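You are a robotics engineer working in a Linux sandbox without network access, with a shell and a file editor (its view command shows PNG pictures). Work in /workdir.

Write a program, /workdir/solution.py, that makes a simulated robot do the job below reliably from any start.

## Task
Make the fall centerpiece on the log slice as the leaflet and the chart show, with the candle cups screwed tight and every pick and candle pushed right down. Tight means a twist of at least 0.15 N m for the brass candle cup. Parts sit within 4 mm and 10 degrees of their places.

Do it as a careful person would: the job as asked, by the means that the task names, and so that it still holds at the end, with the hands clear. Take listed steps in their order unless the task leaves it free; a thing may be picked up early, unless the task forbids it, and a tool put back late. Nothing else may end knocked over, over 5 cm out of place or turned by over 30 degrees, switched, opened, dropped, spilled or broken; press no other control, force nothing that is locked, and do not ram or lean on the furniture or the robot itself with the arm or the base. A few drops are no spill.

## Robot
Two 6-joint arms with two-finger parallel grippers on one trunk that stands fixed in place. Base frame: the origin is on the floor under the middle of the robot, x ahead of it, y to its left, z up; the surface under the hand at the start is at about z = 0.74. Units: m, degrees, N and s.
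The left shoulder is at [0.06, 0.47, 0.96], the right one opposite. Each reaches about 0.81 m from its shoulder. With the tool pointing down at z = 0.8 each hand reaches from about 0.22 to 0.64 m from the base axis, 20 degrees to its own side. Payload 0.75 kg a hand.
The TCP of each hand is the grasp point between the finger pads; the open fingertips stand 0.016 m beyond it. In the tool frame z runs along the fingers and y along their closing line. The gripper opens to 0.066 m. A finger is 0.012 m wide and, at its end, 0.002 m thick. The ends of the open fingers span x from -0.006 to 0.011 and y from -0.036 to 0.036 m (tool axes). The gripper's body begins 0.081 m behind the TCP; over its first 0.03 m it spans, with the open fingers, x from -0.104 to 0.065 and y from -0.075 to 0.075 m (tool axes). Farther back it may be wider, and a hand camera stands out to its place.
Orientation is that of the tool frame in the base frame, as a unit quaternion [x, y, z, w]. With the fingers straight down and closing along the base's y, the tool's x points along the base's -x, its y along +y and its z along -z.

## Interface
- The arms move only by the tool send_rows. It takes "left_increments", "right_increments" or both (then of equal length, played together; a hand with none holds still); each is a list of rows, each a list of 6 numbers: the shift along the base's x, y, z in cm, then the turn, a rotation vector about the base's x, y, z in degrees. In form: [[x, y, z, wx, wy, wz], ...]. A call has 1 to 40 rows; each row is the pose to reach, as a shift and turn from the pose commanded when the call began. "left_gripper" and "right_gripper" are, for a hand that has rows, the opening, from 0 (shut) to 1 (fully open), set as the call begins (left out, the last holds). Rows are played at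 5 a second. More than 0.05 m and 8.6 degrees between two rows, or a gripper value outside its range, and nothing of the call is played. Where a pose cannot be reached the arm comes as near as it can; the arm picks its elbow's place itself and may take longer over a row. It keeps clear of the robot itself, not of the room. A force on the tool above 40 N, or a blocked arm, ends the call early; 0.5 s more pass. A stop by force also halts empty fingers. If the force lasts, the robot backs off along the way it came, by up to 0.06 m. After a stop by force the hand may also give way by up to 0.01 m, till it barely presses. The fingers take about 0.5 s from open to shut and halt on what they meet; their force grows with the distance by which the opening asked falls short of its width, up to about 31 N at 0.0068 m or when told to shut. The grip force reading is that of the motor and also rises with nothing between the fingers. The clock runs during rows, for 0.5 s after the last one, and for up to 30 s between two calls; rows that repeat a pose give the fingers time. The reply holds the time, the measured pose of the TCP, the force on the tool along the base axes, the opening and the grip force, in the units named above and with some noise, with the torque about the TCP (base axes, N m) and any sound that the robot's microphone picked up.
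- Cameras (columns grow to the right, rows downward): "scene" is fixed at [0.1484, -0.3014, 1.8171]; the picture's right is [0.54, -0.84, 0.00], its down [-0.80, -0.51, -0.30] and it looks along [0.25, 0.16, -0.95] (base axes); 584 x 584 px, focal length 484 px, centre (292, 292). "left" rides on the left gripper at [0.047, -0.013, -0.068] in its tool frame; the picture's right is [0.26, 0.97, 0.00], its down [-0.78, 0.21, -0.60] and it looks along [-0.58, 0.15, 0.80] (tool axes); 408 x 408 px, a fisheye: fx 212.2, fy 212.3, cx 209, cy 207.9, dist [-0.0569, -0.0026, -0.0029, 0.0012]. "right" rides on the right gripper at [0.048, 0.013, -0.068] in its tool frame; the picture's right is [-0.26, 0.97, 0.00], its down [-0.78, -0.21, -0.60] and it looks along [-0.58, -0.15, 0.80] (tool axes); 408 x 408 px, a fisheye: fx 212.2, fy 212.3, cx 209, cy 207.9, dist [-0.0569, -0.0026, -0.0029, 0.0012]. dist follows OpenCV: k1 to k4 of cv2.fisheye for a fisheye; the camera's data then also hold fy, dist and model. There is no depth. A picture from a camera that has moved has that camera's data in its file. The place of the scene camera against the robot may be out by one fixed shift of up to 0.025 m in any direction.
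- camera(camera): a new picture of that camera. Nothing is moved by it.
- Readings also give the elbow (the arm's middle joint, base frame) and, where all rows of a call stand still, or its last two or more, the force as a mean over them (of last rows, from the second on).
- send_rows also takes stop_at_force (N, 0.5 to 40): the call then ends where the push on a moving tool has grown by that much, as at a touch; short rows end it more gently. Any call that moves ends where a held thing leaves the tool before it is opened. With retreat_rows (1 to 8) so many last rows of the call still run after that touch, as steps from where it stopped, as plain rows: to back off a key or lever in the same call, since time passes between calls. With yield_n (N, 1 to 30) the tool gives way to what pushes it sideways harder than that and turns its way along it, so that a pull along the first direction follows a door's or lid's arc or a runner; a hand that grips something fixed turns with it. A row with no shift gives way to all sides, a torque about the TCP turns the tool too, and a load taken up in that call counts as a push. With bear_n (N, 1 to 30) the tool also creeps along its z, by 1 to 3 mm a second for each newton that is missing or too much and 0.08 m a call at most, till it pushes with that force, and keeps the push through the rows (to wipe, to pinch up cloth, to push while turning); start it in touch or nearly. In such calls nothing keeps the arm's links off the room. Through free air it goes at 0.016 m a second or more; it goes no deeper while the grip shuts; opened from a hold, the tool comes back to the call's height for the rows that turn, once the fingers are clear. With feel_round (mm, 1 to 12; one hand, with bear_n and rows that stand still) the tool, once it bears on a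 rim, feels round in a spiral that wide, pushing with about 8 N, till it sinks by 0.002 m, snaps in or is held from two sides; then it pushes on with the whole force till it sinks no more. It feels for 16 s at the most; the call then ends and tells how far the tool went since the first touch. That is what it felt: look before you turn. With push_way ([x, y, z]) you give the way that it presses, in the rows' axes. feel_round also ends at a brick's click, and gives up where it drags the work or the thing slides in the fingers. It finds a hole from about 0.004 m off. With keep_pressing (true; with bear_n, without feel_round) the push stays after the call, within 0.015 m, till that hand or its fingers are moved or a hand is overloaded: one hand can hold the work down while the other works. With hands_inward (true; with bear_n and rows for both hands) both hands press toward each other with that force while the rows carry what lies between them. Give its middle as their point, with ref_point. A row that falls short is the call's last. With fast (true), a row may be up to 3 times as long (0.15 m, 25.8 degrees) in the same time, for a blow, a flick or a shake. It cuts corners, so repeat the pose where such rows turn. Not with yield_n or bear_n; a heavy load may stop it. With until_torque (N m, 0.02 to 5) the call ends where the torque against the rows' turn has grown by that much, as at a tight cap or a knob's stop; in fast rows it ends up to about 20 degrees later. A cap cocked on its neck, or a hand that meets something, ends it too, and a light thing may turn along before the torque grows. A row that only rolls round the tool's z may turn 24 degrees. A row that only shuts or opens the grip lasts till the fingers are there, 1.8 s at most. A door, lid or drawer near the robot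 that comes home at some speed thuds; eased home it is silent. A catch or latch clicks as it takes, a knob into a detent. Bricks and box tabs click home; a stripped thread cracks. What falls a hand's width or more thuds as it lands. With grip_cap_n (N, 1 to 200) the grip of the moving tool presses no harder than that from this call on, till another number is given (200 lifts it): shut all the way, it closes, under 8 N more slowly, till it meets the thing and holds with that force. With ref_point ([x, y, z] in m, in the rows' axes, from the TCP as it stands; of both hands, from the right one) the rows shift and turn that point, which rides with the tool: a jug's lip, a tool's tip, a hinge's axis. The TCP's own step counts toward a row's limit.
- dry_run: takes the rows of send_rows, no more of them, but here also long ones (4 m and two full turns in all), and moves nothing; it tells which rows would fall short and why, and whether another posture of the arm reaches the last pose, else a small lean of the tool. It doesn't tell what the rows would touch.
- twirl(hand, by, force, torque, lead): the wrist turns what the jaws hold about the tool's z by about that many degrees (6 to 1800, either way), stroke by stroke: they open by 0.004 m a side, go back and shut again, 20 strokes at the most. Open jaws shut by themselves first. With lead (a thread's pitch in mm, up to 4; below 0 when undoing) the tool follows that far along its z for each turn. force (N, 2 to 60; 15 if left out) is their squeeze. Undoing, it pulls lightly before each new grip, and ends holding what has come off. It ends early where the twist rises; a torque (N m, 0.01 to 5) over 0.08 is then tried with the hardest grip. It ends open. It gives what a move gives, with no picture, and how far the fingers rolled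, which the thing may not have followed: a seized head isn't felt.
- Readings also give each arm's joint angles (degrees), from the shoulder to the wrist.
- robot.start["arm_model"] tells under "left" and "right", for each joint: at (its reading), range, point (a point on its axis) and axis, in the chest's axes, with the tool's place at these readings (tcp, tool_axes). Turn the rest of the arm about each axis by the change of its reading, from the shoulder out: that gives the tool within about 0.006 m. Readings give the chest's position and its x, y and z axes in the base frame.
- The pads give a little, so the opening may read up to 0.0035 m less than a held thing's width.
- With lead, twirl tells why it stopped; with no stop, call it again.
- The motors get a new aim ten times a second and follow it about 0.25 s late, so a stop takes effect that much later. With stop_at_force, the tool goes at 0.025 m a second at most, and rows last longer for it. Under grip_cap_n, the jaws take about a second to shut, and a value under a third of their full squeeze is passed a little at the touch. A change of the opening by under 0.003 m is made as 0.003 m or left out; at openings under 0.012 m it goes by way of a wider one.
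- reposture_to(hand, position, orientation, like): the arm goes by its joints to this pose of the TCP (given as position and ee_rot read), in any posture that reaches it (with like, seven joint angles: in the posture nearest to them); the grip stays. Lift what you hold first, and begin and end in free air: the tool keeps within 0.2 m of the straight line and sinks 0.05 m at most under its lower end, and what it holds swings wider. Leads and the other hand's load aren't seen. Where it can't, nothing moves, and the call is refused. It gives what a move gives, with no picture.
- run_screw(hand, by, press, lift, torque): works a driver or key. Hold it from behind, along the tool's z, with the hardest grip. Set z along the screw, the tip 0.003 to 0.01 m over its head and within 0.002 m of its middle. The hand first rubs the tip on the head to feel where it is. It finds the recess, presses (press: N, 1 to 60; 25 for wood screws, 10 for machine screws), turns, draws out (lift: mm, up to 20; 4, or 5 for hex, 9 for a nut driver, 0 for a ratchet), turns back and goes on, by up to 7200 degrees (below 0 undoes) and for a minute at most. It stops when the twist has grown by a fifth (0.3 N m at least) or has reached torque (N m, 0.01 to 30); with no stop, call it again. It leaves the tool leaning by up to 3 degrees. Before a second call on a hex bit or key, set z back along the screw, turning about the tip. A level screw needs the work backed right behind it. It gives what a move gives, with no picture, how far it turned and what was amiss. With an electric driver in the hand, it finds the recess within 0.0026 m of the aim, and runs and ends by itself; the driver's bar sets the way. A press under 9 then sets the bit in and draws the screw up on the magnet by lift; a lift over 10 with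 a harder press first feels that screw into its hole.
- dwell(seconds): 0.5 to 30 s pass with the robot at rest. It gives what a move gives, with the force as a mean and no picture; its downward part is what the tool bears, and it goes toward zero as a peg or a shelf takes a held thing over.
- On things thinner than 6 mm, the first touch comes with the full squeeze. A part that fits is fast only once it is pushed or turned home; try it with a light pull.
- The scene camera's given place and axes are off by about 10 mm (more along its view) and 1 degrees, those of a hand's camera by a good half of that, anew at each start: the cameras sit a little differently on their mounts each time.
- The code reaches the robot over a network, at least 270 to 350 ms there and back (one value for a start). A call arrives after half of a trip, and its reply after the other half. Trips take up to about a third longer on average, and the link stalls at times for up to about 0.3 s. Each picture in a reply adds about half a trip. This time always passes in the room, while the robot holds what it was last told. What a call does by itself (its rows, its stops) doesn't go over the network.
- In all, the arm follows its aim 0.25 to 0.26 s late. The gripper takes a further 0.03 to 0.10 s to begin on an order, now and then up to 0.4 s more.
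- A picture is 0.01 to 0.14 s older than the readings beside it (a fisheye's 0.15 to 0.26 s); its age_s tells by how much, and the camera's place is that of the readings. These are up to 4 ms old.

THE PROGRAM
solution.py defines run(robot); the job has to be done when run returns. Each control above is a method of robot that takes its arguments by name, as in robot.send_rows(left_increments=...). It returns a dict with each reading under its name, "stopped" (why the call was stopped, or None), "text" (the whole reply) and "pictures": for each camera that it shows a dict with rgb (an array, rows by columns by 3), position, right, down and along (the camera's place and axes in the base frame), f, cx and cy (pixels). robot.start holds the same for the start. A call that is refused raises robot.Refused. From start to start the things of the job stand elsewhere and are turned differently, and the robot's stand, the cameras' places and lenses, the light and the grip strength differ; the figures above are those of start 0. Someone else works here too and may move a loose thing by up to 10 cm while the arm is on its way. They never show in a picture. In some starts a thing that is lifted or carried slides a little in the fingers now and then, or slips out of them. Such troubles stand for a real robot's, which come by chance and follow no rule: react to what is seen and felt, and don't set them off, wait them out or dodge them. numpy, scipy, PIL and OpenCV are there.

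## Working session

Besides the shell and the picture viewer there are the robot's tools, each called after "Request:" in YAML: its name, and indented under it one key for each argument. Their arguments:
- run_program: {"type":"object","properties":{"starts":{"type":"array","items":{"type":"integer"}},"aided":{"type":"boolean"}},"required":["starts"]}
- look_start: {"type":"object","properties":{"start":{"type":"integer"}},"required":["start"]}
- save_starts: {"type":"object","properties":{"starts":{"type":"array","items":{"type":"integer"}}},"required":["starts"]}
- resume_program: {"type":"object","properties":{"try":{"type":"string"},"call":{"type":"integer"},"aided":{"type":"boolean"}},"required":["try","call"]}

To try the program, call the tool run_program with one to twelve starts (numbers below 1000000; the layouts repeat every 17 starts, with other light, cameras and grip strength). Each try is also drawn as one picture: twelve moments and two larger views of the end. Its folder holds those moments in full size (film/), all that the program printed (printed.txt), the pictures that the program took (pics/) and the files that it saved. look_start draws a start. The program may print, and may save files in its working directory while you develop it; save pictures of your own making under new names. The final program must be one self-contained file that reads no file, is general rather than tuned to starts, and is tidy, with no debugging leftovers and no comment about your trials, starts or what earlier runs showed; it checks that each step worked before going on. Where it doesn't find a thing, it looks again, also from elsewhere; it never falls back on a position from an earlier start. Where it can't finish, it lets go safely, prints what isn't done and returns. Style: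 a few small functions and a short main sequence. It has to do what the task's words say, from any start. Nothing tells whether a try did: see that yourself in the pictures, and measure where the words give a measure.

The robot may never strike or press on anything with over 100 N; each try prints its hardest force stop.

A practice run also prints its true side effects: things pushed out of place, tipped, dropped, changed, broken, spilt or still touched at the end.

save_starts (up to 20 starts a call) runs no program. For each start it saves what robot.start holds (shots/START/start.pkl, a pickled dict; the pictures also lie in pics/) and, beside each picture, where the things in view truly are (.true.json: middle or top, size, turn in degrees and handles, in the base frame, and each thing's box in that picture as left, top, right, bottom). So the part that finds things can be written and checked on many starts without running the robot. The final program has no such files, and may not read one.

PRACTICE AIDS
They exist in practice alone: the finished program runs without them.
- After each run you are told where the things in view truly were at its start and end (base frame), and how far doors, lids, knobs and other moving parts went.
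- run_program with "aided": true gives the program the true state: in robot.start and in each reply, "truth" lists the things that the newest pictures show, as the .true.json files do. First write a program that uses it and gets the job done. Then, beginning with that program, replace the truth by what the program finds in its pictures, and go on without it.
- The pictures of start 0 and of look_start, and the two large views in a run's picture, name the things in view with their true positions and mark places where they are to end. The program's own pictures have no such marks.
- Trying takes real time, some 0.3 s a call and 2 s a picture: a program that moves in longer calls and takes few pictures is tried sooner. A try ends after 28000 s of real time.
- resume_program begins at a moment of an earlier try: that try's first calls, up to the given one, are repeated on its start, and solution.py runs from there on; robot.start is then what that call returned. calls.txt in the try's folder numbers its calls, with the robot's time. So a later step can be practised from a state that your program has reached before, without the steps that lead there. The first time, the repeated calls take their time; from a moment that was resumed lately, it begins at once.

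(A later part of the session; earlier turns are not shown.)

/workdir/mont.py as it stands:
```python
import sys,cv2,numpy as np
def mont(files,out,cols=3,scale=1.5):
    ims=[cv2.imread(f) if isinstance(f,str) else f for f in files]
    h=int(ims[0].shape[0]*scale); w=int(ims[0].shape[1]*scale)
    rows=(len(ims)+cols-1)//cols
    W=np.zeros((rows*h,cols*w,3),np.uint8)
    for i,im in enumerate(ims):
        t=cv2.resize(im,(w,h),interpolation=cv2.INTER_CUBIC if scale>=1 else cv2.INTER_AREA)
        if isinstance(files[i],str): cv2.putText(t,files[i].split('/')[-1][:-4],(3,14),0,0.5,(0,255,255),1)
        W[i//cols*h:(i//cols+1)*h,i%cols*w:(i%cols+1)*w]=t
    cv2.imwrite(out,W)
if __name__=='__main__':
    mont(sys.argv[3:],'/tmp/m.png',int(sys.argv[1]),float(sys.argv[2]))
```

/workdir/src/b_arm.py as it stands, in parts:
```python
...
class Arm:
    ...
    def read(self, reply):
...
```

Request:
run_program:
  starts: [171,172,173,179,180,182,186,311,331,341,343,351]

```text
start 171: the program ran to its end; ended at 32 s after 14 calls; force stops 0; side effects: none; picture: runs/049_start171/film.png
truly, at the start (base frame, m): drilled log slice middle [0.487, -0.07, 0.76], turned -89.0 degrees; green hydrangea pick middle [0.55, -0.298, 0.783], turned -90.0 degrees; orange pumpkin pick middle [0.55, -0.37, 0.782], turned -43.0 degrees; red rose pick middle [0.592, -0.502, 0.753], turned -51.0 degrees; pine cone pick middle [0.347, -0.206, 0.762], turned 40.0 degrees; orange pumpkin pick middle [0.431, -0.479, 0.774], turned -178.0 degrees; white rose pick middle [0.48, -0.371, 0.777], turned 145.0 degrees; white rose pick middle [0.48, 0.148, 0.777], turned -168.0 degrees; orange pumpkin pick middle [0.54, 0.335, 0.774], turned -86.0 degrees;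 pine cone pick middle [0.55, 0.147, 0.787], turned -74.0 degrees; red rose pick middle [0.335, 0.288, 0.753], turned 139.0 degrees; orange pumpkin pick middle [0.478, 0.22, 0.782], turned 20.0 degrees; green hydrangea pick middle [0.55, 0.22, 0.783], turned 67.0 degrees; little chalk sign middle [0.621, 0.22, 0.782], turned -90.0 degrees; yellow taper candle middle [0.622, -0.37, 0.807], turned -90.0 degrees; yellow taper candle middle [0.622, 0.148, 0.807], turned -90.0 degrees
truly, at the end (base frame, m): drilled log slice middle [0.487, -0.07, 0.76], turned -89.0 degrees; green hydrangea pick middle [0.55, -0.298, 0.783], turned -90.0 degrees; orange pumpkin pick middle [0.55, -0.37, 0.782], turned -43.0 degrees; red rose pick middle [0.592, -0.502, 0.753], turned -51.0 degrees; pine cone pick middle [0.347, -0.206, 0.762], turned 40.0 degrees; orange pumpkin pick middle [0.431, -0.479, 0.774], turned -178.0 degrees; white rose pick middle [0.48, -0.371, 0.777], turned 145.0 degrees; white rose pick middle [0.48, 0.148, 0.777], turned -168.0 degrees; orange pumpkin pick middle [0.54, 0.335, 0.774], turned -86.0 degrees; pine cone pick middle [0.55, 0.147, 0.787], turned -74.0 degrees; red rose pick middle [0.335, 0.288, 0.753], turned 139.0 degrees; orange pumpkin pick middle [0.478, 0.22, 0.782], turned 20.0 degrees; green hydrangea pick middle [0.55, 0.22, 0.783], turned 67.0 degrees; little chalk sign middle [0.621, 0.22, 0.782], turned -90.0 degrees; yellow taper candle middle [0.622, -0.37, 0.807], turned -90.0 degrees; yellow taper candle middle [0.622, 0.148, 0.807], turned -90.0 degrees
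EXC "dbg", line 1754, in run
  File "dbg", line 545, in calibrate
  File "dbg", line 485, in find_log
  File "dbg", line 325, in swing
TypeError: unsupported operand type(s) for -: 'NoneType' and 'float'

start 172: the program ran to its end; ended at 5394 s after 2475 calls; force stops 0; side effects: none; picture: runs/049_start172/film.png
truly, at the start (base frame, m): drilled log slice middle [0.342, -0.114, 0.76], turned -84.0 degrees; green hydrangea pick middle [0.4, -0.348, 0.783], turned -90.0 degrees; orange pumpkin pick middle [0.4, -0.42, 0.782], turned -43.0 degrees; red rose pick middle [0.4, -0.569, 0.753], turned 159.0 degrees; pine cone pick middle [0.327, -0.346, 0.787], turned 51.0 degrees; orange pumpkin pick middle [0.25, -0.521, 0.757], turned -108.0 degrees; white rose pick middle [0.33, -0.421, 0.777], turned 145.0 degrees; white rose pick middle [0.33, 0.098, 0.777], turned -168.0 degrees; orange pumpkin pick middle [0.418, 0.319, 0.774], turned -148.0 degrees; pine cone pick middle [0.4, 0.097, 0.787], turned -74.0 degrees; red rose pick middle [0.23, 0.249, 0.753], turned 91.0 degrees; orange pumpkin pick middle [0.328, 0.17, 0.782], turned 20.0 degrees; green hydrangea pick middle [0.4, 0.17, 0.783], turned 67.0 degrees; little chalk sign middle [0.471, 0.17, 0.782], turned -90.0 degrees; yellow taper candle middle [0.472, -0.42, 0.807], turned -90.0 degrees; yellow taper candle middle [0.472, 0.098, 0.807], turned -90.0 degrees
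truly, at the end (base frame, m): drilled log slice middle [0.341, -0.116, 0.76], turned -83.0 degrees; green hydrangea pick middle [0.459, -0.131, 0.787], turned -172.0 degrees; orange pumpkin pick middle [0.441, -0.182, 0.786], turned -127.0 degrees; red rose pick middle [0.4, -0.223, 0.781], turned 44.0 degrees; pine cone pick middle [0.348, -0.237, 0.791], turned 48.0 degrees; orange pumpkin pick middle [0.292, -0.226, 0.786], turned -169.0 degrees; white rose pick middle [0.25, -0.191, 0.781], turned 160.0 degrees; white rose pick middle [0.234, -0.065, 0.781], turned -156.0 degrees; orange pumpkin pick middle [0.267, -0.022, 0.786], turned -80.0 degrees; pine cone pick middle [0.319, 0.003, 0.791], turned -129.0 degrees; red rose pick middle [0.372, -0.002, 0.781], turned 9.0 degrees; orange pumpkin pick middle [0.422, -0.027, 0.786], turned 77.0 degrees; green hydrangea pick middle [0.453, -0.076, 0.787], turned -104.0 degrees; little chalk sign middle [0.222, -0.131, 0.785], turned -83.0 degrees; yellow taper candle middle [0.325, -0.154, 0.844], turned -173.0 degrees; yellow taper candle middle [0.383, -0.111, 0.844], turned 167.0 degrees
Looking again, as the arm was stopped on its way.
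Looking again, as the pumpkin is not where it was.
The centerpiece is done.

start 173: the program ran to its end; ended at 4460 s after 2009 calls; force stops 0; side effects: none; picture: runs/049_start173/film.png
truly, at the start (base frame, m): drilled log slice middle [0.375, -0.057, 0.76], turned -90.0 degrees; green hydrangea pick middle [0.45, -0.298, 0.783], turned -90.0 degrees; orange pumpkin pick middle [0.45, -0.37, 0.782], turned -43.0 degrees; red rose pick middle [0.448, -0.442, 0.777], turned 4.0 degrees; pine cone pick middle [0.377, -0.296, 0.787], turned 51.0 degrees; orange pumpkin pick middle [0.375, -0.473, 0.774], turned 161.0 degrees; white rose pick middle [0.38, -0.371, 0.777], turned 145.0 degrees; white rose pick middle [0.38, 0.148, 0.777], turned -168.0 degrees; orange pumpkin pick middle [0.45, 0.292, 0.782], turned -121.0 degrees; pine cone pick middle [0.45, 0.147, 0.787], turned -74.0 degrees; red rose pick middle [0.313, 0.332, 0.753], turned -69.0 degrees; orange pumpkin pick middle [0.378, 0.22, 0.782], turned 20.0 degrees; green hydrangea pick middle [0.45, 0.22, 0.783], turned 67.0 degrees; little chalk sign middle [0.521, 0.22, 0.782], turned -90.0 degrees; yellow taper candle middle [0.522, -0.37, 0.807], turned -90.0 degrees; yellow taper candle middle [0.522, 0.148, 0.807], turned -90.0 degrees
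truly, at the end (base frame, m): drilled log slice middle [0.373, -0.06, 0.76], turned -92.0 degrees; green hydrangea pick middle [0.49, -0.091, 0.787], turned 7.0 degrees; orange pumpkin pick middle [0.462, -0.139, 0.786], turned -114.0 degrees; red rose pick middle [0.415, -0.17, 0.781], turned -79.0 degrees; pine cone pick middle [0.36, -0.178, 0.791], turned -35.0 degrees; orange pumpkin pick middle [0.307, -0.16, 0.786], turned 132.0 degrees; white rose pick middle [0.271, -0.12, 0.781], turned 174.0 degrees; white rose pick middle [0.275, 0.007, 0.781], turned 158.0 degrees; orange pumpkin pick middle [0.314, 0.045, 0.786], turned 148.0 degrees; pine cone pick middle [0.368, 0.06, 0.791], turned -144.0 degrees; red rose pick middle [0.424, 0.049, 0.781], turned 177.0 degrees; orange pumpkin pick middle [0.466, 0.014, 0.786], turned 76.0 degrees; green hydrangea pick middle [0.49, -0.036, 0.787], turned 97.0 degrees; little chalk sign middle [0.253, -0.056, 0.785], turned -92.0 degrees; yellow taper candle middle [0.35, -0.095, 0.844], turned 180.0 degrees; yellow taper candle middle [0.415, -0.062, 0.844], turned -81.0 degrees
Looking again, as the pumpkin did not come up with the hand.
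The centerpiece is done.

start 179: the program ran to its end; ended at 5836 s after 2753 calls; force stops 0; side effects: cp cone1 on the floor; picture: runs/049_start179/film.png
truly, at the start (base frame, m): drilled log slice middle [0.491, -0.022, 0.76], turned -94.0 degrees; green hydrangea pick middle [0.55, -0.248, 0.783], turned -90.0 degrees; orange pumpkin pick middle [0.55, -0.32, 0.782], turned -43.0 degrees; red rose pick middle [0.607, -0.454, 0.753], turned -93.0 degrees; pine cone pick middle [0.477, -0.247, 0.787], turned 51.0 degrees; orange pumpkin pick middle [0.439, -0.405, 0.774], turned -39.0 degrees; white rose pick middle [0.479, -0.321, 0.777], turned 145.0 degrees; white rose pick middle [0.48, 0.198, 0.777], turned -168.0 degrees; orange pumpkin pick middle [0.606, 0.424, 0.774], turned 160.0 degrees; pine cone pick middle [0.551, 0.197, 0.787], turned -74.0 degrees; red rose pick middle [0.4, 0.378, 0.753], turned 57.0 degrees; orange pumpkin pick middle [0.478, 0.27, 0.782], turned 20.0 degrees; green hydrangea pick middle [0.55, 0.27, 0.783], turned 67.0 degrees; little chalk sign middle [0.621, 0.27, 0.782], turned -90.0 degrees; yellow taper candle middle [0.622, -0.32, 0.807], turned -90.0 degrees; yellow taper candle middle [0.622, 0.198, 0.807], turned -90.0 degrees
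truly, at the end (base frame, m): drilled log slice middle [0.49, -0.023, 0.76], turned -94.0 degrees; green hydrangea pick middle [0.605, -0.061, 0.787], turned -33.0 degrees; orange pumpkin pick middle [0.576, -0.107, 0.786], turned -47.0 degrees; red rose pick middle [0.527, -0.137, 0.781], turned -52.0 degrees; pine cone pick middle [-0.046, -0.582, 0.021], turned 75.0 degrees; orange pumpkin pick middle [0.421, -0.121, 0.786], turned -133.0 degrees; white rose pick middle [0.386, -0.08, 0.781], turned 108.0 degrees; white rose pick middle [0.395, 0.05, 0.781], turned -174.0 degrees; orange pumpkin pick middle [0.436, 0.084, 0.786], turned 65.0 degrees; pine cone pick middle [0.472, -0.142, 0.791], turned 18.0 degrees; red rose pick middle [0.542, 0.083, 0.781], turned 8.0 degrees; orange pumpkin pick middle [0.587, 0.048, 0.786], turned -75.0 degrees; green hydrangea pick middle [0.608, -0.005, 0.787], turned 83.0 degrees; little chalk sign middle [0.371, -0.014, 0.785], turned -93.0 degrees; yellow taper candle middle [0.622, -0.32, 0.807], turned -90.0 degrees; yellow taper candle middle [0.622, 0.198, 0.807], turned -90.0 degrees
Looking again, as the red rose is not where it was.
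Looking again, as the pine cone does not go into its place.
Looking again, as a pine cone is not to be seen.
Looking again, as a pine cone is not to be seen.
Looking again, as a pine cone is not to be seen.
Looking again, as a pine cone is not to be seen.
Looking again, as a pine cone is not to be seen.
Looking again, as a pine cone is not to be seen.
Looking again, as a pine cone is not to be seen.
Looking again, as a pine cone is not to be seen.
Looking again, as a pine cone is not to be seen.
Looking again, as a pine cone is not to be seen.
Stopped, as a pine cone could not be put in its place.
Not done: pine cone, candle, candle, candle.

start 180: the program ran to its end; ended at 4585 s after 2085 calls; force stops 0; side effects: none; picture: runs/049_start180/film.png
truly, at the start (base frame, m): drilled log slice middle [0.484, -0.074, 0.76], turned -89.0 degrees; green hydrangea pick middle [0.55, -0.298, 0.783], turned -90.0 degrees; orange pumpkin pick middle [0.55, -0.37, 0.782], turned -43.0 degrees; red rose pick middle [0.622, -0.535, 0.753], turned 64.0 degrees; pine cone pick middle [0.43, -0.235, 0.769], turned 124.0 degrees; orange pumpkin pick middle [0.463, -0.475, 0.774], turned -105.0 degrees; white rose pick middle [0.479, -0.371, 0.777], turned 145.0 degrees; white rose pick middle [0.48, 0.148, 0.777], turned -168.0 degrees; orange pumpkin pick middle [0.559, 0.326, 0.774], turned -152.0 degrees; pine cone pick middle [0.551, 0.147, 0.787], turned -74.0 degrees; red rose pick middle [0.476, 0.293, 0.777], turned -27.0 degrees; orange pumpkin pick middle [0.478, 0.22, 0.782], turned 20.0 degrees; green hydrangea pick middle [0.55, 0.22, 0.783], turned 67.0 degrees; little chalk sign middle [0.621, 0.22, 0.782], turned -90.0 degrees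; yellow taper candle middle [0.622, -0.37, 0.807], turned -90.0 degrees; yellow taper candle middle [0.622, 0.148, 0.807], turned -90.0 degrees
truly, at the end (base frame, m): drilled log slice middle [0.482, -0.076, 0.76], turned -89.0 degrees; green hydrangea pick middle [0.6, -0.101, 0.787], turned 41.0 degrees; orange pumpkin pick middle [0.576, -0.152, 0.786], turned 47.0 degrees; red rose pick middle [0.53, -0.184, 0.781], turned -42.0 degrees; pine cone pick middle [0.478, -0.195, 0.791], turned 67.0 degrees; orange pumpkin pick middle [0.423, -0.18, 0.786], turned 166.0 degrees; white rose pick middle [0.383, -0.144, 0.781], turned 95.0 degrees; white rose pick middle [0.378, -0.016, 0.781], turned 62.0 degrees; orange pumpkin pick middle [0.418, 0.026, 0.786], turned -132.0 degrees; pine cone pick middle [0.47, 0.045, 0.791], turned -64.0 degrees; red rose pick middle [0.524, 0.036, 0.781], turned -7.0 degrees; orange pumpkin pick middle [0.572, 0.004, 0.786], turned -94.0 degrees; green hydrangea pick middle [0.597, -0.044, 0.787], turned 169.0 degrees; little chalk sign middle [0.363, -0.079, 0.786], turned -89.0 degrees; yellow taper candle middle [0.462, -0.112, 0.844], turned -171.0 degrees; yellow taper candle middle [0.525, -0.074, 0.844], turned -165.0 degrees
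The centerpiece is done.

start 182: the program ran to its end; ended at 5989 s after 2790 calls; force stops 1, the hardest at 40 N; side effects: cp cone1 on the floor; picture: runs/049_start182/film.png
truly, at the start (base frame, m): drilled log slice middle [0.486, -0.033, 0.76], turned -96.0 degrees; green hydrangea pick middle [0.55, -0.248, 0.783], turned -90.0 degrees; orange pumpkin pick middle [0.55, -0.32, 0.782], turned -43.0 degrees; red rose pick middle [0.586, -0.451, 0.753], turned -117.0 degrees; pine cone pick middle [0.477, -0.247, 0.787], turned 51.0 degrees; orange pumpkin pick middle [0.478, -0.392, 0.782], turned 98.0 degrees; white rose pick middle [0.479, -0.321, 0.777], turned 145.0 degrees; white rose pick middle [0.48, 0.198, 0.777], turned -168.0 degrees; orange pumpkin pick middle [0.554, 0.401, 0.774], turned -114.0 degrees; pine cone pick middle [0.551, 0.197, 0.787], turned -74.0 degrees; red rose pick middle [0.459, 0.398, 0.754], turned 156.0 degrees; orange pumpkin pick middle [0.478, 0.27, 0.782], turned 20.0 degrees; green hydrangea pick middle [0.55, 0.27, 0.783], turned 67.0 degrees; little chalk sign middle [0.621, 0.27, 0.782], turned -90.0 degrees; yellow taper candle middle [0.622, -0.32, 0.807], turned -90.0 degrees; yellow taper candle middle [0.622, 0.198, 0.807], turned -90.0 degrees
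truly, at the end (base frame, m): drilled log slice middle [0.483, -0.034, 0.76], turned -96.0 degrees; green hydrangea pick middle [0.595, -0.074, 0.787], turned -34.0 degrees; orange pumpkin pick middle [0.565, -0.121, 0.786], turned -70.0 degrees; red rose pick middle [0.519, -0.15, 0.781], turned 132.0 degrees; orange pumpkin pick middle [0.41, -0.129, 0.786], turned 1.0 degrees; white rose pick middle [0.376, -0.087, 0.781], turned 104.0 degrees; white rose pick middle [0.39, 0.042, 0.781], turned 171.0 degrees; orange pumpkin pick middle [0.433, 0.075, 0.786], turned 149.0 degrees; pine cone pick middle [0.461, -0.152, 0.791], turned 169.0 degrees; red rose pick middle [0.543, 0.073, 0.781], turned -134.0 degrees; orange pumpkin pick middle [0.582, 0.035, 0.786], turned 46.0 degrees; green hydrangea pick middle [0.6, -0.018, 0.787], turned -14.0 degrees; little chalk sign middle [0.364, -0.021, 0.785], turned -96.0 degrees; yellow taper candle middle [0.622, -0.32, 0.807], turned -90.0 degrees; yellow taper candle middle [0.622, 0.198, 0.807], turned -90.0 degrees; yellow taper candle middle [0.622, 0.342, 0.807], turned -90.0 degrees
Looking again, as the pine cone does not go into its place.
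Looking again, as a pine cone is not to be seen.
Looking again, as a pine cone is not to be seen.
Looking again, as a pine cone is not to be seen.
Looking again, as a pine cone is not to be seen.
Looking again, as a pine cone is not to be seen.
Looking again, as a pine cone is not to be seen.
Looking again, as a pine cone is not to be seen.
Looking again, as a pine cone is not to be seen.
Looking again, as a pine cone is not to be seen.
Looking again, as a pine cone is not to be seen.
Stopped, as a pine cone could not be put in its place.
Not done: pine cone, candle, candle, candle.

start 186: the program ran to its end; ended at 4482 s after 2101 calls; force stops 0; side effects: none; picture: runs/049_start186/film.png
truly, at the start (base frame, m): drilled log slice middle [0.457, -0.07, 0.76], turned -85.0 degrees; green hydrangea pick middle [0.5, -0.298, 0.783], turned -90.0 degrees; orange pumpkin pick middle [0.5, -0.37, 0.782], turned -43.0 degrees; red rose pick middle [0.498, -0.442, 0.777], turned 4.0 degrees; pine cone pick middle [0.427, -0.297, 0.787], turned 51.0 degrees; orange pumpkin pick middle [0.404, -0.483, 0.774], turned 128.0 degrees; white rose pick middle [0.429, -0.371, 0.777], turned 145.0 degrees; white rose pick middle [0.43, 0.148, 0.777], turned -168.0 degrees; orange pumpkin pick middle [0.511, 0.356, 0.757], turned 159.0 degrees; pine cone pick middle [0.501, 0.147, 0.787], turned -74.0 degrees; red rose pick middle [0.401, 0.338, 0.753], turned 90.0 degrees; orange pumpkin pick middle [0.428, 0.22, 0.782], turned 20.0 degrees; green hydrangea pick middle [0.5, 0.22, 0.783], turned 67.0 degrees; little chalk sign middle [0.571, 0.22, 0.782], turned -90.0 degrees; yellow taper candle middle [0.572, -0.37, 0.807], turned -90.0 degrees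; yellow taper candle middle [0.572, 0.148, 0.807], turned -90.0 degrees
truly, at the end (base frame, m): drilled log slice middle [0.455, -0.072, 0.76], turned -85.0 degrees; green hydrangea pick middle [0.572, -0.089, 0.787], turned -25.0 degrees; orange pumpkin pick middle [0.554, -0.142, 0.786], turned 32.0 degrees; red rose pick middle [0.507, -0.178, 0.781], turned -33.0 degrees; pine cone pick middle [0.456, -0.192, 0.791], turned -35.0 degrees; orange pumpkin pick middle [0.401, -0.18, 0.786], turned 42.0 degrees; white rose pick middle [0.36, -0.144, 0.781], turned 158.0 degrees; white rose pick middle [0.35, -0.015, 0.781], turned -141.0 degrees; orange pumpkin pick middle [0.385, 0.025, 0.786], turned 56.0 degrees; pine cone pick middle [0.436, 0.046, 0.791], turned 90.0 degrees; red rose pick middle [0.492, 0.04, 0.781], turned 86.0 degrees; orange pumpkin pick middle [0.539, 0.013, 0.786], turned -87.0 degrees; green hydrangea pick middle [0.568, -0.033, 0.787], turned -176.0 degrees; little chalk sign middle [0.335, -0.082, 0.785], turned -85.0 degrees; yellow taper candle middle [0.437, -0.11, 0.844], turned 169.0 degrees; yellow taper candle middle [0.496, -0.069, 0.844], turned -78.0 degrees
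Looking again, as the candle cup did not come up with the hand.
The centerpiece is done.

start 311: the program ran to its end; ended at 4238 s after 1855 calls; force stops 0; side effects: none; picture: runs/049_start311/film.png
truly, at the start (base frame, m): drilled log slice middle [0.376, -0.015, 0.76], turned -96.0 degrees; green hydrangea pick middle [0.4, -0.248, 0.783], turned -90.0 degrees; orange pumpkin pick middle [0.4, -0.32, 0.782], turned -43.0 degrees; red rose pick middle [0.398, -0.392, 0.777], turned 4.0 degrees; pine cone pick middle [0.327, -0.246, 0.787], turned 51.0 degrees; orange pumpkin pick middle [0.303, -0.455, 0.774], turned 121.0 degrees; white rose pick middle [0.33, -0.321, 0.777], turned 145.0 degrees; white rose pick middle [0.33, 0.198, 0.777], turned -168.0 degrees; orange pumpkin pick middle [0.4, 0.342, 0.782], turned -121.0 degrees; pine cone pick middle [0.4, 0.197, 0.787], turned -74.0 degrees; red rose pick middle [0.207, 0.388, 0.753], turned 47.0 degrees; orange pumpkin pick middle [0.328, 0.27, 0.782], turned 20.0 degrees; green hydrangea pick middle [0.4, 0.27, 0.783], turned 67.0 degrees; little chalk sign middle [0.471, 0.27, 0.782], turned -90.0 degrees; yellow taper candle middle [0.472, -0.32, 0.807], turned -90.0 degrees; yellow taper candle middle [0.472, 0.198, 0.807], turned -90.0 degrees
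truly, at the end (base frame, m): drilled log slice middle [0.376, -0.015, 0.76], turned -96.0 degrees; green hydrangea pick middle [0.489, -0.056, 0.787], turned -57.0 degrees; orange pumpkin pick middle [0.459, -0.103, 0.786], turned -139.0 degrees; red rose pick middle [0.409, -0.129, 0.781], turned -57.0 degrees; pine cone pick middle [0.353, -0.134, 0.791], turned 5.0 degrees; orange pumpkin pick middle [0.303, -0.111, 0.786], turned 25.0 degrees; white rose pick middle [0.27, -0.069, 0.781], turned 129.0 degrees; white rose pick middle [0.285, 0.059, 0.781], turned 154.0 degrees; orange pumpkin pick middle [0.326, 0.094, 0.786], turned 143.0 degrees; pine cone pick middle [0.381, 0.104, 0.791], turned -143.0 degrees; red rose pick middle [0.432, 0.091, 0.781], turned -54.0 degrees; orange pumpkin pick middle [0.476, 0.053, 0.786], turned -45.0 degrees; green hydrangea pick middle [0.495, 0.0, 0.787], turned 101.0 degrees; little chalk sign middle [0.257, -0.003, 0.785], turned -96.0 degrees; yellow taper candle middle [0.352, -0.049, 0.844], turned 176.0 degrees; yellow taper candle middle [0.418, -0.019, 0.844], turned 69.0 degrees
The centerpiece is done.

start 331: the program ran to its end; ended at 4460 s after 1979 calls; force stops 0; side effects: none; picture: runs/049_start331/film.png
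truly, at the start (base frame, m): drilled log slice middle [0.454, -0.096, 0.76], turned -90.0 degrees; green hydrangea pick middle [0.5, -0.298, 0.783], turned -90.0 degrees; orange pumpkin pick middle [0.5, -0.37, 0.782], turned -43.0 degrees; red rose pick middle [0.555, -0.528, 0.753], turned -9.0 degrees; pine cone pick middle [0.427, -0.297, 0.787], turned 51.0 degrees; orange pumpkin pick middle [0.364, -0.331, 0.764], turned 135.0 degrees; white rose pick middle [0.429, -0.371, 0.777], turned 145.0 degrees; white rose pick middle [0.43, 0.148, 0.777], turned -168.0 degrees; orange pumpkin pick middle [0.611, 0.356, 0.774], turned -40.0 degrees; pine cone pick middle [0.501, 0.147, 0.787], turned -74.0 degrees; red rose pick middle [0.406, 0.355, 0.752], turned 106.0 degrees; orange pumpkin pick middle [0.428, 0.22, 0.782], turned 20.0 degrees; green hydrangea pick middle [0.5, 0.22, 0.783], turned 67.0 degrees; little chalk sign middle [0.571, 0.22, 0.782], turned -90.0 degrees; yellow taper candle middle [0.572, -0.37, 0.807], turned -90.0 degrees; yellow taper candle middle [0.572, 0.148, 0.807], turned -90.0 degrees
truly, at the end (base frame, m): drilled log slice middle [0.452, -0.098, 0.76], turned -90.0 degrees; green hydrangea pick middle [0.568, -0.125, 0.787], turned 141.0 degrees; orange pumpkin pick middle [0.39, -0.201, 0.786], turned -133.0 degrees; red rose pick middle [0.498, -0.206, 0.781], turned -71.0 degrees; pine cone pick middle [0.444, -0.218, 0.791], turned -39.0 degrees; orange pumpkin pick middle [0.542, -0.176, 0.786], turned -49.0 degrees; white rose pick middle [0.351, -0.163, 0.781], turned 153.0 degrees; white rose pick middle [0.352, -0.034, 0.781], turned -179.0 degrees; orange pumpkin pick middle [0.389, 0.005, 0.786], turned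 11.0 degrees; pine cone pick middle [0.442, 0.022, 0.791], turned 56.0 degrees; red rose pick middle [0.5, 0.013, 0.781], turned 173.0 degrees; orange pumpkin pick middle [0.542, -0.019, 0.786], turned -90.0 degrees; green hydrangea pick middle [0.568, -0.07, 0.787], turned -10.0 degrees; little chalk sign middle [0.332, -0.099, 0.785], turned -90.0 degrees; yellow taper candle middle [0.431, -0.134, 0.844], turned -179.0 degrees; yellow taper candle middle [0.494, -0.097, 0.844], turned -179.0 degrees
The centerpiece is done.

start 341: the program ran to its end; ended at 4907 s after 2277 calls; force stops 0; side effects: none; picture: runs/049_start341/film.png
truly, at the start (base frame, m): drilled log slice middle [0.487, -0.07, 0.76], turned -89.0 degrees; green hydrangea pick middle [0.55, -0.298, 0.783], turned -90.0 degrees; orange pumpkin pick middle [0.55, -0.37, 0.782], turned -43.0 degrees; red rose pick middle [0.592, -0.502, 0.753], turned -51.0 degrees; pine cone pick middle [0.346, -0.206, 0.762], turned 40.0 degrees; orange pumpkin pick middle [0.431, -0.479, 0.774], turned -178.0 degrees; white rose pick middle [0.479, -0.371, 0.777], turned 145.0 degrees; white rose pick middle [0.48, 0.148, 0.777], turned -168.0 degrees; orange pumpkin pick middle [0.54, 0.335, 0.774], turned -86.0 degrees; pine cone pick middle [0.551, 0.147, 0.787], turned -74.0 degrees; red rose pick middle [0.335, 0.288, 0.753], turned 139.0 degrees; orange pumpkin pick middle [0.478, 0.22, 0.782], turned 20.0 degrees; green hydrangea pick middle [0.55, 0.22, 0.783], turned 67.0 degrees; little chalk sign middle [0.621, 0.22, 0.782], turned -90.0 degrees; yellow taper candle middle [0.622, -0.37, 0.807], turned -90.0 degrees; yellow taper candle middle [0.622, 0.148,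 0.807], turned -90.0 degrees
truly, at the end (base frame, m): drilled log slice middle [0.484, -0.072, 0.76], turned -90.0 degrees; green hydrangea pick middle [0.601, -0.099, 0.787], turned -131.0 degrees; orange pumpkin pick middle [0.575, -0.15, 0.786], turned 28.0 degrees; red rose pick middle [0.533, -0.181, 0.781], turned -160.0 degrees; pine cone pick middle [0.478, -0.19, 0.791], turned 91.0 degrees; orange pumpkin pick middle [0.423, -0.176, 0.786], turned 93.0 degrees; white rose pick middle [0.385, -0.136, 0.781], turned 156.0 degrees; white rose pick middle [0.381, -0.006, 0.781], turned -94.0 degrees; orange pumpkin pick middle [0.421, 0.03, 0.786], turned -176.0 degrees; pine cone pick middle [0.475, 0.047, 0.791], turned -64.0 degrees; red rose pick middle [0.531, 0.039, 0.781], turned 168.0 degrees; orange pumpkin pick middle [0.576, 0.006, 0.786], turned -81.0 degrees; green hydrangea pick middle [0.6, -0.043, 0.787], turned -152.0 degrees; little chalk sign middle [0.365, -0.073, 0.786], turned -90.0 degrees; yellow taper candle middle [0.464, -0.108, 0.844], turned 179.0 degrees; yellow taper candle middle [0.527, -0.072, 0.844], turned -60.0 degrees
Looking again, as the candle cup is not where it was.
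The centerpiece is done.

start 343: the program ran to its end; ended at 4252 s after 1908 calls; force stops 0; side effects: none; picture: runs/049_start343/film.png
truly, at the start (base frame, m): drilled log slice middle [0.375, -0.057, 0.76], turned -90.0 degrees; green hydrangea pick middle [0.45, -0.298, 0.783], turned -90.0 degrees; orange pumpkin pick middle [0.45, -0.37, 0.782], turned -43.0 degrees; red rose pick middle [0.448, -0.442, 0.777], turned 4.0 degrees; pine cone pick middle [0.377, -0.297, 0.787], turned 51.0 degrees; orange pumpkin pick middle [0.375, -0.473, 0.774], turned 161.0 degrees; white rose pick middle [0.379, -0.371, 0.777], turned 145.0 degrees; white rose pick middle [0.38, 0.148, 0.777], turned -168.0 degrees; orange pumpkin pick middle [0.45, 0.292, 0.782], turned -121.0 degrees; pine cone pick middle [0.451, 0.147, 0.787], turned -74.0 degrees; red rose pick middle [0.313, 0.332, 0.753], turned -69.0 degrees; orange pumpkin pick middle [0.378, 0.22, 0.782], turned 20.0 degrees; green hydrangea pick middle [0.45, 0.22, 0.783], turned 67.0 degrees; little chalk sign middle [0.521, 0.22, 0.782], turned -90.0 degrees; yellow taper candle middle [0.522, -0.37, 0.807], turned -90.0 degrees; yellow taper candle middle [0.522, 0.148, 0.807], turned -90.0 degrees
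truly, at the end (base frame, m): drilled log slice middle [0.372, -0.062, 0.76], turned -91.0 degrees; green hydrangea pick middle [0.489, -0.092, 0.787], turned 9.0 degrees; orange pumpkin pick middle [0.463, -0.142, 0.786], turned -134.0 degrees; red rose pick middle [0.415, -0.171, 0.781], turned -84.0 degrees; pine cone pick middle [0.359, -0.18, 0.791], turned 41.0 degrees; orange pumpkin pick middle [0.308, -0.163, 0.786], turned 70.0 degrees; white rose pick middle [0.268, -0.125, 0.781], turned 55.0 degrees; white rose pick middle [0.273, 0.005, 0.781], turned 163.0 degrees; orange pumpkin pick middle [0.313, 0.042, 0.786], turned 148.0 degrees; pine cone pick middle [0.367, 0.058, 0.791], turned -84.0 degrees; red rose pick middle [0.424, 0.049, 0.781], turned -178.0 degrees; orange pumpkin pick middle [0.466, 0.014, 0.786], turned 99.0 degrees; green hydrangea pick middle [0.491, -0.038, 0.787], turned 96.0 degrees; little chalk sign middle [0.252, -0.059, 0.785], turned -91.0 degrees; yellow taper candle middle [0.35, -0.097, 0.844], turned -178.0 degrees; yellow taper candle middle [0.414, -0.063, 0.844], turned -79.0 degrees
Looking again, as the candle cup did not come up with the hand.
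Looking again, as the sign is not where it was.
The centerpiece is done.

start 351: the program ran to its end; ended at 5196 s after 2500 calls; force stops 0; side effects: none; picture: runs/049_start351/film.png
truly, at the start (base frame, m): drilled log slice middle [0.382, -0.08, 0.76], turned -89.0 degrees; green hydrangea pick middle [0.45, -0.298, 0.783], turned -90.0 degrees; orange pumpkin pick middle [0.45, -0.37, 0.782], turned -43.0 degrees; red rose pick middle [0.445, -0.522, 0.753], turned 68.0 degrees; pine cone pick middle [0.377, -0.297, 0.787], turned 51.0 degrees; orange pumpkin pick middle [0.324, -0.459, 0.757], turned 16.0 degrees; white rose pick middle [0.379, -0.371, 0.777], turned 145.0 degrees; white rose pick middle [0.38, 0.148, 0.777], turned -168.0 degrees; orange pumpkin pick middle [0.467, 0.346, 0.774], turned -37.0 degrees; pine cone pick middle [0.451, 0.147, 0.787], turned -74.0 degrees; red rose pick middle [0.284, 0.369, 0.753], turned -5.0 degrees; orange pumpkin pick middle [0.337, 0.236, 0.774], turned -112.0 degrees; green hydrangea pick middle [0.45, 0.22, 0.783], turned 67.0 degrees; little chalk sign middle [0.521, 0.22, 0.782], turned -90.0 degrees; yellow taper candle middle [0.522, -0.37, 0.807], turned -90.0 degrees; yellow taper candle middle [0.522, 0.148, 0.807], turned -90.0 degrees
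truly, at the end (base frame, m): drilled log slice middle [0.381, -0.084, 0.76], turned -89.0 degrees; green hydrangea pick middle [0.498, -0.108, 0.787], turned 81.0 degrees; orange pumpkin pick middle [0.475, -0.159, 0.786], turned -132.0 degrees; red rose pick middle [0.43, -0.195, 0.781], turned 49.0 degrees; pine cone pick middle [0.376, -0.203, 0.791], turned 83.0 degrees; orange pumpkin pick middle [0.322, -0.186, 0.786], turned -50.0 degrees; white rose pick middle [0.282, -0.15, 0.781], turned 155.0 degrees; white rose pick middle [0.28, -0.022, 0.781], turned -166.0 degrees; orange pumpkin pick middle [0.317, 0.017, 0.786], turned -125.0 degrees; pine cone pick middle [0.371, 0.035, 0.791], turned -94.0 degrees; red rose pick middle [0.424, 0.028, 0.781], turned -69.0 degrees; orange pumpkin pick middle [0.471, -0.003, 0.786], turned 8.0 degrees; green hydrangea pick middle [0.498, -0.054, 0.787], turned -89.0 degrees; little chalk sign middle [0.261, -0.086, 0.785], turned -89.0 degrees; yellow taper candle middle [0.361, -0.12, 0.844], turned -178.0 degrees; yellow taper candle middle [0.423, -0.083, 0.844], turned -87.0 degrees
Looking again, as the candle cup is not where it was.
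The centerpiece is done.
```

```bash
cd /workdir; for s in 179 182; do echo == $s; grep -n "plan pine" runs/049_start$s/notes.txt | head -1; awk '/plan pine/{f=1} f' runs/049_start$s/notes.txt | sed 's/ Tq \[[^]]*\]//' | cut -c1-170 | head -42; done
```

```text
== 179
396:plan pine cone right  [12.   inf 56.3]
plan pine cone right  [12.   inf 56.3]
  there: likeness 0.92 change [ 0.1 -0.9  0.1]
  at part p [ 478.2 -246.6  799.9] tilt 0.3 F [-0.3  0.8  1.6] w 0.0599 0.1 
  gripped p [ 477.3 -247.2  798.9] tilt 0.3 F [-0.3  0.1  1.9] w 0.0415 12.2 
  lifted p [ 475.8 -247.8  837.1] tilt 0.9 F [-0.5 -0.2 -1.6] w 0.0415 12.0 
  pre [-0.2  0.5  2.5] [-0.88  -0.005 -0.475]
   slack -0.4 mm
  hold: likeness -0.08 centre [17.4 11.6 -3.9] tip [-21.1 -16.1   8.5] axis [-0.786 -0.564  0.253]
  cost inf least 0.0
  regrip 0.6050984349994323 2.6716406864579767e-12
  taker off [-1.8 -1.3  0.7] p [ 336.4    5.8 1036.5] tilt 63.9 F [-1.1  1.3 -0.7] w 0.0176 0.0 
  taker missed p [ 336.1    5.9 1035.6] tilt 63.5 F [-1.6  1.7 -0.7] w 0.0 15.9 
   slack -0.8 mm
  hold: likeness -0.07 centre [18.5 11.7 -2.4] tip [-20.9 -15.6   7.6] axis [-0.805 -0.557  0.204]
  cost inf least 0.0
  regrip 0.6050984349994323 2.6716406864579767e-12
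  taker off [-1.1 -0.4  0.6] p [ 336.8    7.  1036.9] tilt 63.8 F [-0.3  2.3 -0.4] w 0.0184 0.0 
  taker missed p [ 337.     6.5 1037.4] tilt 64.0 F [-0.6  0.7  0.3] w 0.0 14.7 
   slack -2.2 mm
  hold: likeness 0.12 centre [ 8.2  5.  -9. ] tip [-25.9 -21.3  14.3] axis [-0.697 -0.537  0.475]
  cost inf least 0.0
  regrip 0.6050984349994323 2.6716406864579767e-12
  taker off [-1.4 -1.5  0.2] p [ 336.6    7.4 1036. ] tilt 63.8 F [-0.8  2.3  0.4] w 0.0178 0.0 
  taker missed p [ 337.3    7.3 1035.6] tilt 63.7 F [-1.8  1.4 -0.3] w 0.0 16.7 
   slack -1.5 mm
  hold: likeness 0.07 centre [ 8.9  8.  -6.8] tip [-24.8 -22.   12.4] axis [-0.687 -0.612  0.391]
  cost inf least 0.0
  regrip 0.6050984349994323 2.6716406864579767e-12
  taker off [-2.8  1.3 -1. ] p [ 337.7   11.1 1041.5] tilt 64.7 F [0.1 0.  0.2] w 0.0184 0.0 
  taker missed p [ 337.3   11.6 1040.2] tilt 64.5 F [-1.3  0.7  0. ] w 0.0 14.6 
   slack -0.1 mm
  hold: likeness 0.06 centre [10.1 10.5 -5.9] tip [-22.  -22.6  10.7] axis [-0.655 -0.676  0.339]
  cost inf least 0.0
  regrip 0.6050984349994323 2.6716406864579767e-12
  taker off [-1.5 -0.6  0.6] p [ 335.8    9.1 1040.6] tilt 64.2 F [1.4 0.2 1.1] w 0.0185 0.1 
  taker missed p [ 334.7    8.8 1040.4] tilt 64.3 F [-0.5  0.   0.7] w 0.0 14.0 
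   slack -0.8 mm
  hold: likeness -0.05 centre [17.5 12.3 -3.2] tip [-21.4 -15.8   6.6] axis [-0.795 -0.573  0.2  ]
  cost inf least 0.0
  regrip 0.6050984349994323 2.6716406864579767e-12
  taker off [-2.2  0.1 -0.7] p [ 336.2    6.4 1035.5] tilt 63.7 F [-1.   1.4  0.8] w 0.0185 0.1 
  taker missed p [ 335.8    6.6 1035.1] tilt 63.6 F [-2.4  1.6  0.4] w 0.0 14.7 
== 182
385:plan pine cone right  [12.   inf 50.4]
plan pine cone right  [12.   inf 50.4]
  there: likeness 0.92 change [-1.1 -0.2 -0.2]
  at part p [ 481.1 -248.8  800.5] tilt 2.7 F [1.1 0.  1.4] w 0.0601 0.1 stops so far: 1, the hardest at 40 N
  gripped p [ 479.9 -250.   798.1] tilt 2.9 F [ 0.3 -0.2  1.6] w 0.0418 11.9 stops so far: 1, the hardest at 40 N
  lifted p [ 480.1 -245.8  859.6] tilt 5.7 F [ 0.1 -0.6 -2.2] w 0.0418 11.4 stops so far: 1, the hardest at 40 N
  pre [-0.5  0.2  3.2] [-0.78  -0.012 -0.626]
   slack 1.1 mm
  hold: likeness 0.01 centre [13.2  3.2 -8.3] tip [-25.9 -17.9  12.2] axis [-0.799 -0.43   0.419]
  cost inf least 0.0
  regrip 2.9944057482781647 2.6716406864579767e-12
  taker off [-2.1 -2.   1.2] p [ 336.7   -0.2 1037.2] tilt 58.0 F [-1.8  1.6  0.1] w 0.0184 0.1 stops so far: 1, the hardest at 40 N
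  taker missed p [ 337.     0.2 1036.7] tilt 57.7 F [-1.3  1.9 -0.2] w 0.0 18.4 stops so far: 1, the hardest at 40 N
   slack -1.4 mm
  hold: likeness -0.06 centre [18.  11.3 -2.2] tip [-23.2 -13.5   7. ] axis [-0.841 -0.507  0.188]
  cost inf least 0.0
  regrip 2.9944057482781647 2.6716406864579767e-12
  taker off [-1.6 -2.8  2.5] p [ 340.5   -0.3 1033.8] tilt 58.7 F [ 1.7 -2.6 -0.4] w 0.0184 0.1 stops so far: 1, the hardest at 40 N
  taker missed p [ 340.3   -0.  1033.5] tilt 58.5 F [ 1.9 -3.3  0. ] w 0.0 17.9 stops so far: 1, the hardest at 40 N
   slack -1.4 mm
  hold: likeness -0.05 centre [16.9 11.2 -2.2] tip [-22.1 -16.2   9.1] axis [-0.796 -0.56   0.23 ]
  cost inf least 0.0
  regrip 2.9944057482781647 2.6716406864579767e-12
  taker off [-0.2 -2.   2.3] p [ 338.3    0.2 1031.7] tilt 57.7 F [-2.8  2.2 -0.3] w 0.0184 0.1 stops so far: 1, the hardest at 40 N
  taker missed p [ 338.5    0.  1032. ] tilt 57.8 F [-1.7  1.6 -0.1] w 0.0 18.3 stops so far: 1, the hardest at 40 N
   slack -1.8 mm
  hold: likeness -0.04 centre [17.8 11.8 -1.9] tip [-21.3 -15.7   8.9] axis [-0.799 -0.56   0.22 ]
  cost inf least 0.0
  regrip 2.9944057482781647 2.6716406864579767e-12
  taker off [-1.7 -0.8  2.5] p [ 339.9   -1.6 1033.2] tilt 57.8 F [ 2.4 -2.5 -1.8] w 0.0176 0.1 stops so far: 1, the hardest at 40 N
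  taker missed p [ 339.4   -1.6 1033.1] tilt 58.1 F [ 3.  -2.9 -1.4] w 0.0 18.5 stops so far: 1, the hardest at 40 N
   slack -2.2 mm
  hold: likeness -0.04 centre [17.8 11.7 -2.9] tip [-21.3 -15.4   8.7] axis [-0.798 -0.554  0.238]
  cost inf least 0.0
  regrip 2.9944057482781647 2.6716406864579767e-12
  taker off [-1.8 -2.7  1.3] p [ 338.7   -0.6 1034.7] tilt 57.9 F [-1.1  1.6 -0.9] w 0.0184 0.1 stops so far: 1, the hardest at 40 N
  taker missed p [ 339.1   -0.9 1035. ] tilt 58.0 F [-1.9  1.3  0.4] w 0.0 17.7 stops so far: 1, the hardest at 40 N
   slack -1.6 mm
  hold: likeness -0.05 centre [17.3 10.5 -2.8] tip [-22.3 -15.6   9.4] axis [-0.808 -0.534  0.248]
  cost inf least 0.0
  regrip 2.9944057482781647 2.6716406864579767e-12
  taker off [-2.1 -3.2  2.2] p [ 338.2   -1.5 1034.9] tilt 58.2 F [ 0.6 -0.9  1.6] w 0.0176 0.1 stops so far: 1, the hardest at 40 N
  taker missed p [ 339.    -1.3 1034.1] tilt 58.0 F [ 0.2 -0.9  0.3] w 0.0 18.7 stops so far: 1, the hardest at 40 N
```

```bash
cd /workdir && cat > /tmp/pl.py <<'EOF'
import glob,json,os,sys,numpy as np
def pics(run):
    fs=sorted(glob.glob('/workdir/runs/%s/pics/*.png'%run),key=lambda f:int(os.path.basename(f).split('_')[0]))
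    return [(f,json.load(open(f[:-3]+'json'))) for f in fs]
EOF
python3 - <<'EOF'
exec(open('/tmp/pl.py').read())
P=pics('045_start173')
for f,j in P:
    p=np.array(j['position'])
    if np.hypot(*(p[:2]-[0.424,0.05]))<0.13 and p[2]<1.0 and int(os.path.basename(f).split('_')[0])>900: print(os.path.basename(f)[:-4],p.round(2).tolist(),end=' | ')
EOF
```

```text
957_left [0.38, 0.02, 0.91] | 1216_left [0.45, 0.06, 0.91] | 1343_left [0.44, 0.08, 0.88] | 1429_left [0.32, 0.08, 0.92] | 1456_left [0.34, 0.1, 0.89] | 1552_left [0.4, 0.08, 0.93] | 1582_left [0.42, 0.09, 0.9] | 1706_left [0.31, 0.05, 0.89] | 1774_left [0.48, 0.15, 0.92] | 1801_left [0.46, 0.04, 0.9] | 1834_left [0.46, 0.05, 0.86] | 1892_left [0.41, 0.12, 0.94] | 1916_left [0.34, 0.05, 0.93] | 1952_left [0.32, 0.05, 0.9] | 1983_left [0.37, -0.01, 0.98] | 2023_left [0.37, -0.0, 0.93] | 2119_left [0.32, -0.01, 0.99] | 
```

```bash
cd /workdir && python3 mont.py 3 1 $(for n in 1216 1343 1552 1582 1706 1774; do echo runs/045_start173/pics/${n}_left.png; done); awk '$1>1480 && $1<1600' runs/045_start173/calls.txt | grep -n camera | head -30 | tr '\n' ';'
```

```text
1:1481 3128.9 s camera;31:1511 3174.7 s camera;36:1516 3197.4 s camera;49:1529 3230.6 s camera;51:1531 3233.6 s camera;53:1533 3238.8 s camera;55:1535 3244.0 s camera;57:1537 3249.2 s camera;59:1539 3254.4 s camera;64:1544 3277.4 s camera;90:1570 3316.9 s camera;95:1575 3340.6 s camera;110:1590 3376.7 s camera;112:1592 3379.6 s camera;114:1594 3384.8 s camera;116:1596 3390.0 s camera;118:1598 3395.2 s camera;
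```

View /tmp/m.png

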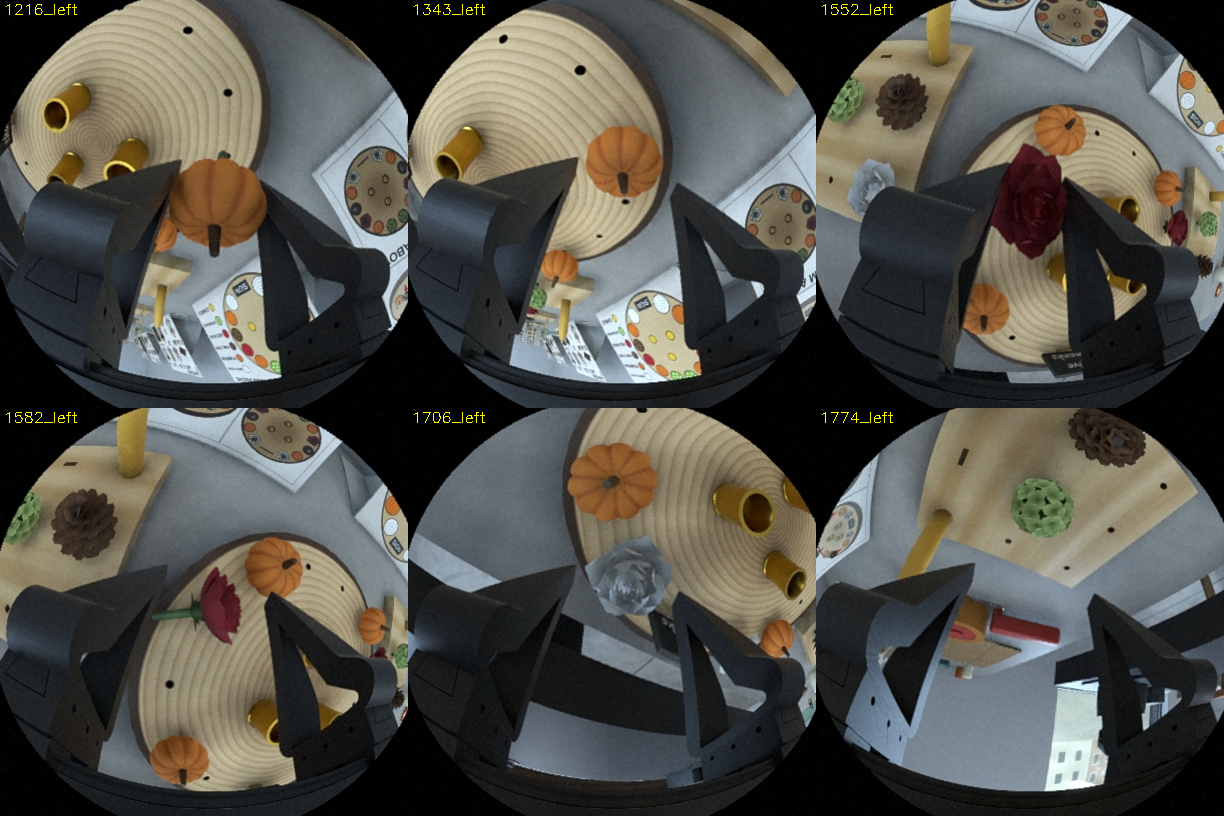

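```bash
cd /workdir && for s in 172 173 186 343 341 351; do echo "== $s"; grep -B5 -m2 TROUBLE runs/049_start$s/notes.txt | sed 's/ Tq \[[^]]*\]//' | cut -c1-190 | grep -v "^survey\|DONE\|creep"; done; echo == 182; grep -B8 -A6 -m1 "hardest" runs/049_start182/notes.txt | sed 's/ Tq \[[^]]*\]//' | cut -c1-200
```

```text
== 172
  at part p [255.7  94.9 760.4] tilt 6.1 F [-1.3 -7.1  1.1] w 0.0467 0.1 
  gripped p [256.5  96.7 760.7] tilt 6.7 F [ 0.  -1.7  1.9] w 0.027 33.1 
  lifted p [255.3  95.4 792.7] tilt 5.6 F [-1.   0.5 -2.5] w 0.027 32.2 
  pre [-2.8  0.8 -2.4] [0.106 0.011 0.994]
   [620 stopped: stopped in row 2 (right hand): the held thing left the tool; the commanded pose is now the measured one]
TROUBLE the arm was stopped on its way
--
  there: likeness 0.95 change [0.2 0.9 0.2]
SNAP 1477 t=3075 cpu=93
plan pumpkin left  [inf  0.]
  there: likeness 0.00 change [-0.1  0.2 -0.1]
TROUBLE the pumpkin is not where it was
== 173
  there: likeness 0.94 change [-1.  -0.4  0.3]
  at part p [ 385.4 -469.   780.8] tilt 0.4 F [-0.6  0.1  0.7] w 0.0599 0.0 
  gripped p [ 377.4 -469.4  778.8] tilt 1.4 F [-8.2 -0.1 11.2] w 0.0411 21.9 
  lifted p [ 376.6 -470.1  817.3] tilt 1.5 F [ 0.1  0.6 -2.1] w 0.0 0.8 
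  pre [-0.2 -0.5  2.1] [-0.006 -0.004  1.   ]
TROUBLE the pumpkin did not come up with the hand
== 186
  at part p [ 293.  -386.8  763.3] tilt 6.7 F [-0.5 -0.7  1.7] w 0.047 0.1 
  gripped p [ 293.3 -386.8  763.2] tilt 6.6 F [0.4 0.3 0.6] w 0.0271 24.6 
   [175 stopped: stopped in row 9 (right hand): the held thing left the tool; the commanded pose is now the measured one]
  lifted p [ 292.9 -386.9  802.3] tilt 6.8 F [-0.5  0.5 -2. ] w 0.0 18.3 stopped in row 9 (right hand): the held thing left the tool; the commanded pose is now the measured one
  pre [-0.2  0.1  0.2] [-0.116 -0.001  0.993]
TROUBLE the candle cup did not come up with the hand
== 343
  there: likeness 0.92 change [-0.  -1.1  0.4]
  at part p [296.  208.9 762.4] tilt 0.2 F [-0.4  0.4  0.5] w 0.047 0.0 
  gripped p [296.1 208.8 761.9] tilt 0.2 F [-0.5  0.1  1.6] w 0.0 23.5 
  lifted p [295.3 211.3 801.1] tilt 0.6 F [-0.1  0.8 -2.2] w 0.0 23.1 
  pre [-0.7  1.6 -0.6] [ 0.003 -0.001  1.   ]
TROUBLE the candle cup did not come up with the hand
--
SNAP 794 t=1767 cpu=43
plan sign left  [inf 1.4]
  there: likeness 0.79 change [-6.6  4.5  2.5]
TROUBLE the sign is not where it was
== 341
SNAP 376 t=802 cpu=25
plan candle cup right  [ 0. inf]
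  there: likeness 0.00 change [ 0.2  0.8 -0.3]
TROUBLE the candle cup is not where it was
== 351
SNAP 359 t=789 cpu=24
plan candle cup right  [2.4 inf]
  there: likeness 0.00 change [ 0.7 -0.1 -0.3]
TROUBLE the candle cup is not where it was
== 182
   slack -0.3 mm
  hold: likeness 0.96 centre [-3.4  3.7 -5.4] tip [ 21.6 -21.2  17.3] axis [ 0.596 -0.594  0.541]
  cost 80.4 least 0.0
  regrip 8.59597721640653 2.6730617719294972e-12
  taker off [3.9 2.8 2.7] p [299.8  29.5 989.8] tilt 52.6 F [-0.5  0.1 -2.1] w 0.0176 0.0 
  taker shut p [298.9  29.5 991.7] tilt 52.9 F [0.  2.3 0.5] w 0.0025 11.7 
  settled giver 0.0310 p [299.3  29.3 991.9] tilt 52.7 F [0.6 0.6 0.2] w 0.0022 14.3 
   [1219 stopped: stopped in row 14 (right hand): the force on the tool passed its limit at 40 N (the readings are from after the stop) (hand on the other arm); the commanded pose is now the measured 
  taker off [-1.  -0.5  3.9] p [326.7  -3.4 998.8] tilt 56.9 F [ 1.   1.7 -0.6] w 0.0641 0.1 stops so far: 1, the hardest at 40 N
  taker shut p [327.6  -4.7 998.2] tilt 56.6 F [ 2.   1.1 -0.5] w 0.0209 13.4 stops so far: 1, the hardest at 40 N
  settled giver 0.0025 p [327.2  -4.8 998.2] tilt 56.6 F [ 1.5  2.  -0.6] w 0.0223 15.8 stops so far: 1, the hardest at 40 N
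   slack -0.8 mm
  hold: likeness 0.95 centre [5.6 0.2 9.2] tip [-8.2  0.7 48.8] axis [-0.33   0.013  0.944]
  cost 1.9 least 0.0
  holes [ 1  6 12] [-0.4 -0.3 -0.4]
```

```bash
cd /workdir && python3 mont.py 3 1 $(ls runs/049_start171/pics/0*right.png | tail -6); cat runs/049_start171/notes.txt | head
```

```text
Traceback (most recent call last):
  File "dbg", line 1813, in run
  File "dbg", line 1754, in run
  File "dbg", line 545, in calibrate
  File "dbg", line 485, in find_log
  File "dbg", line 325, in swing
TypeError: unsupported operand type(s) for -: 'NoneType' and 'float'
```

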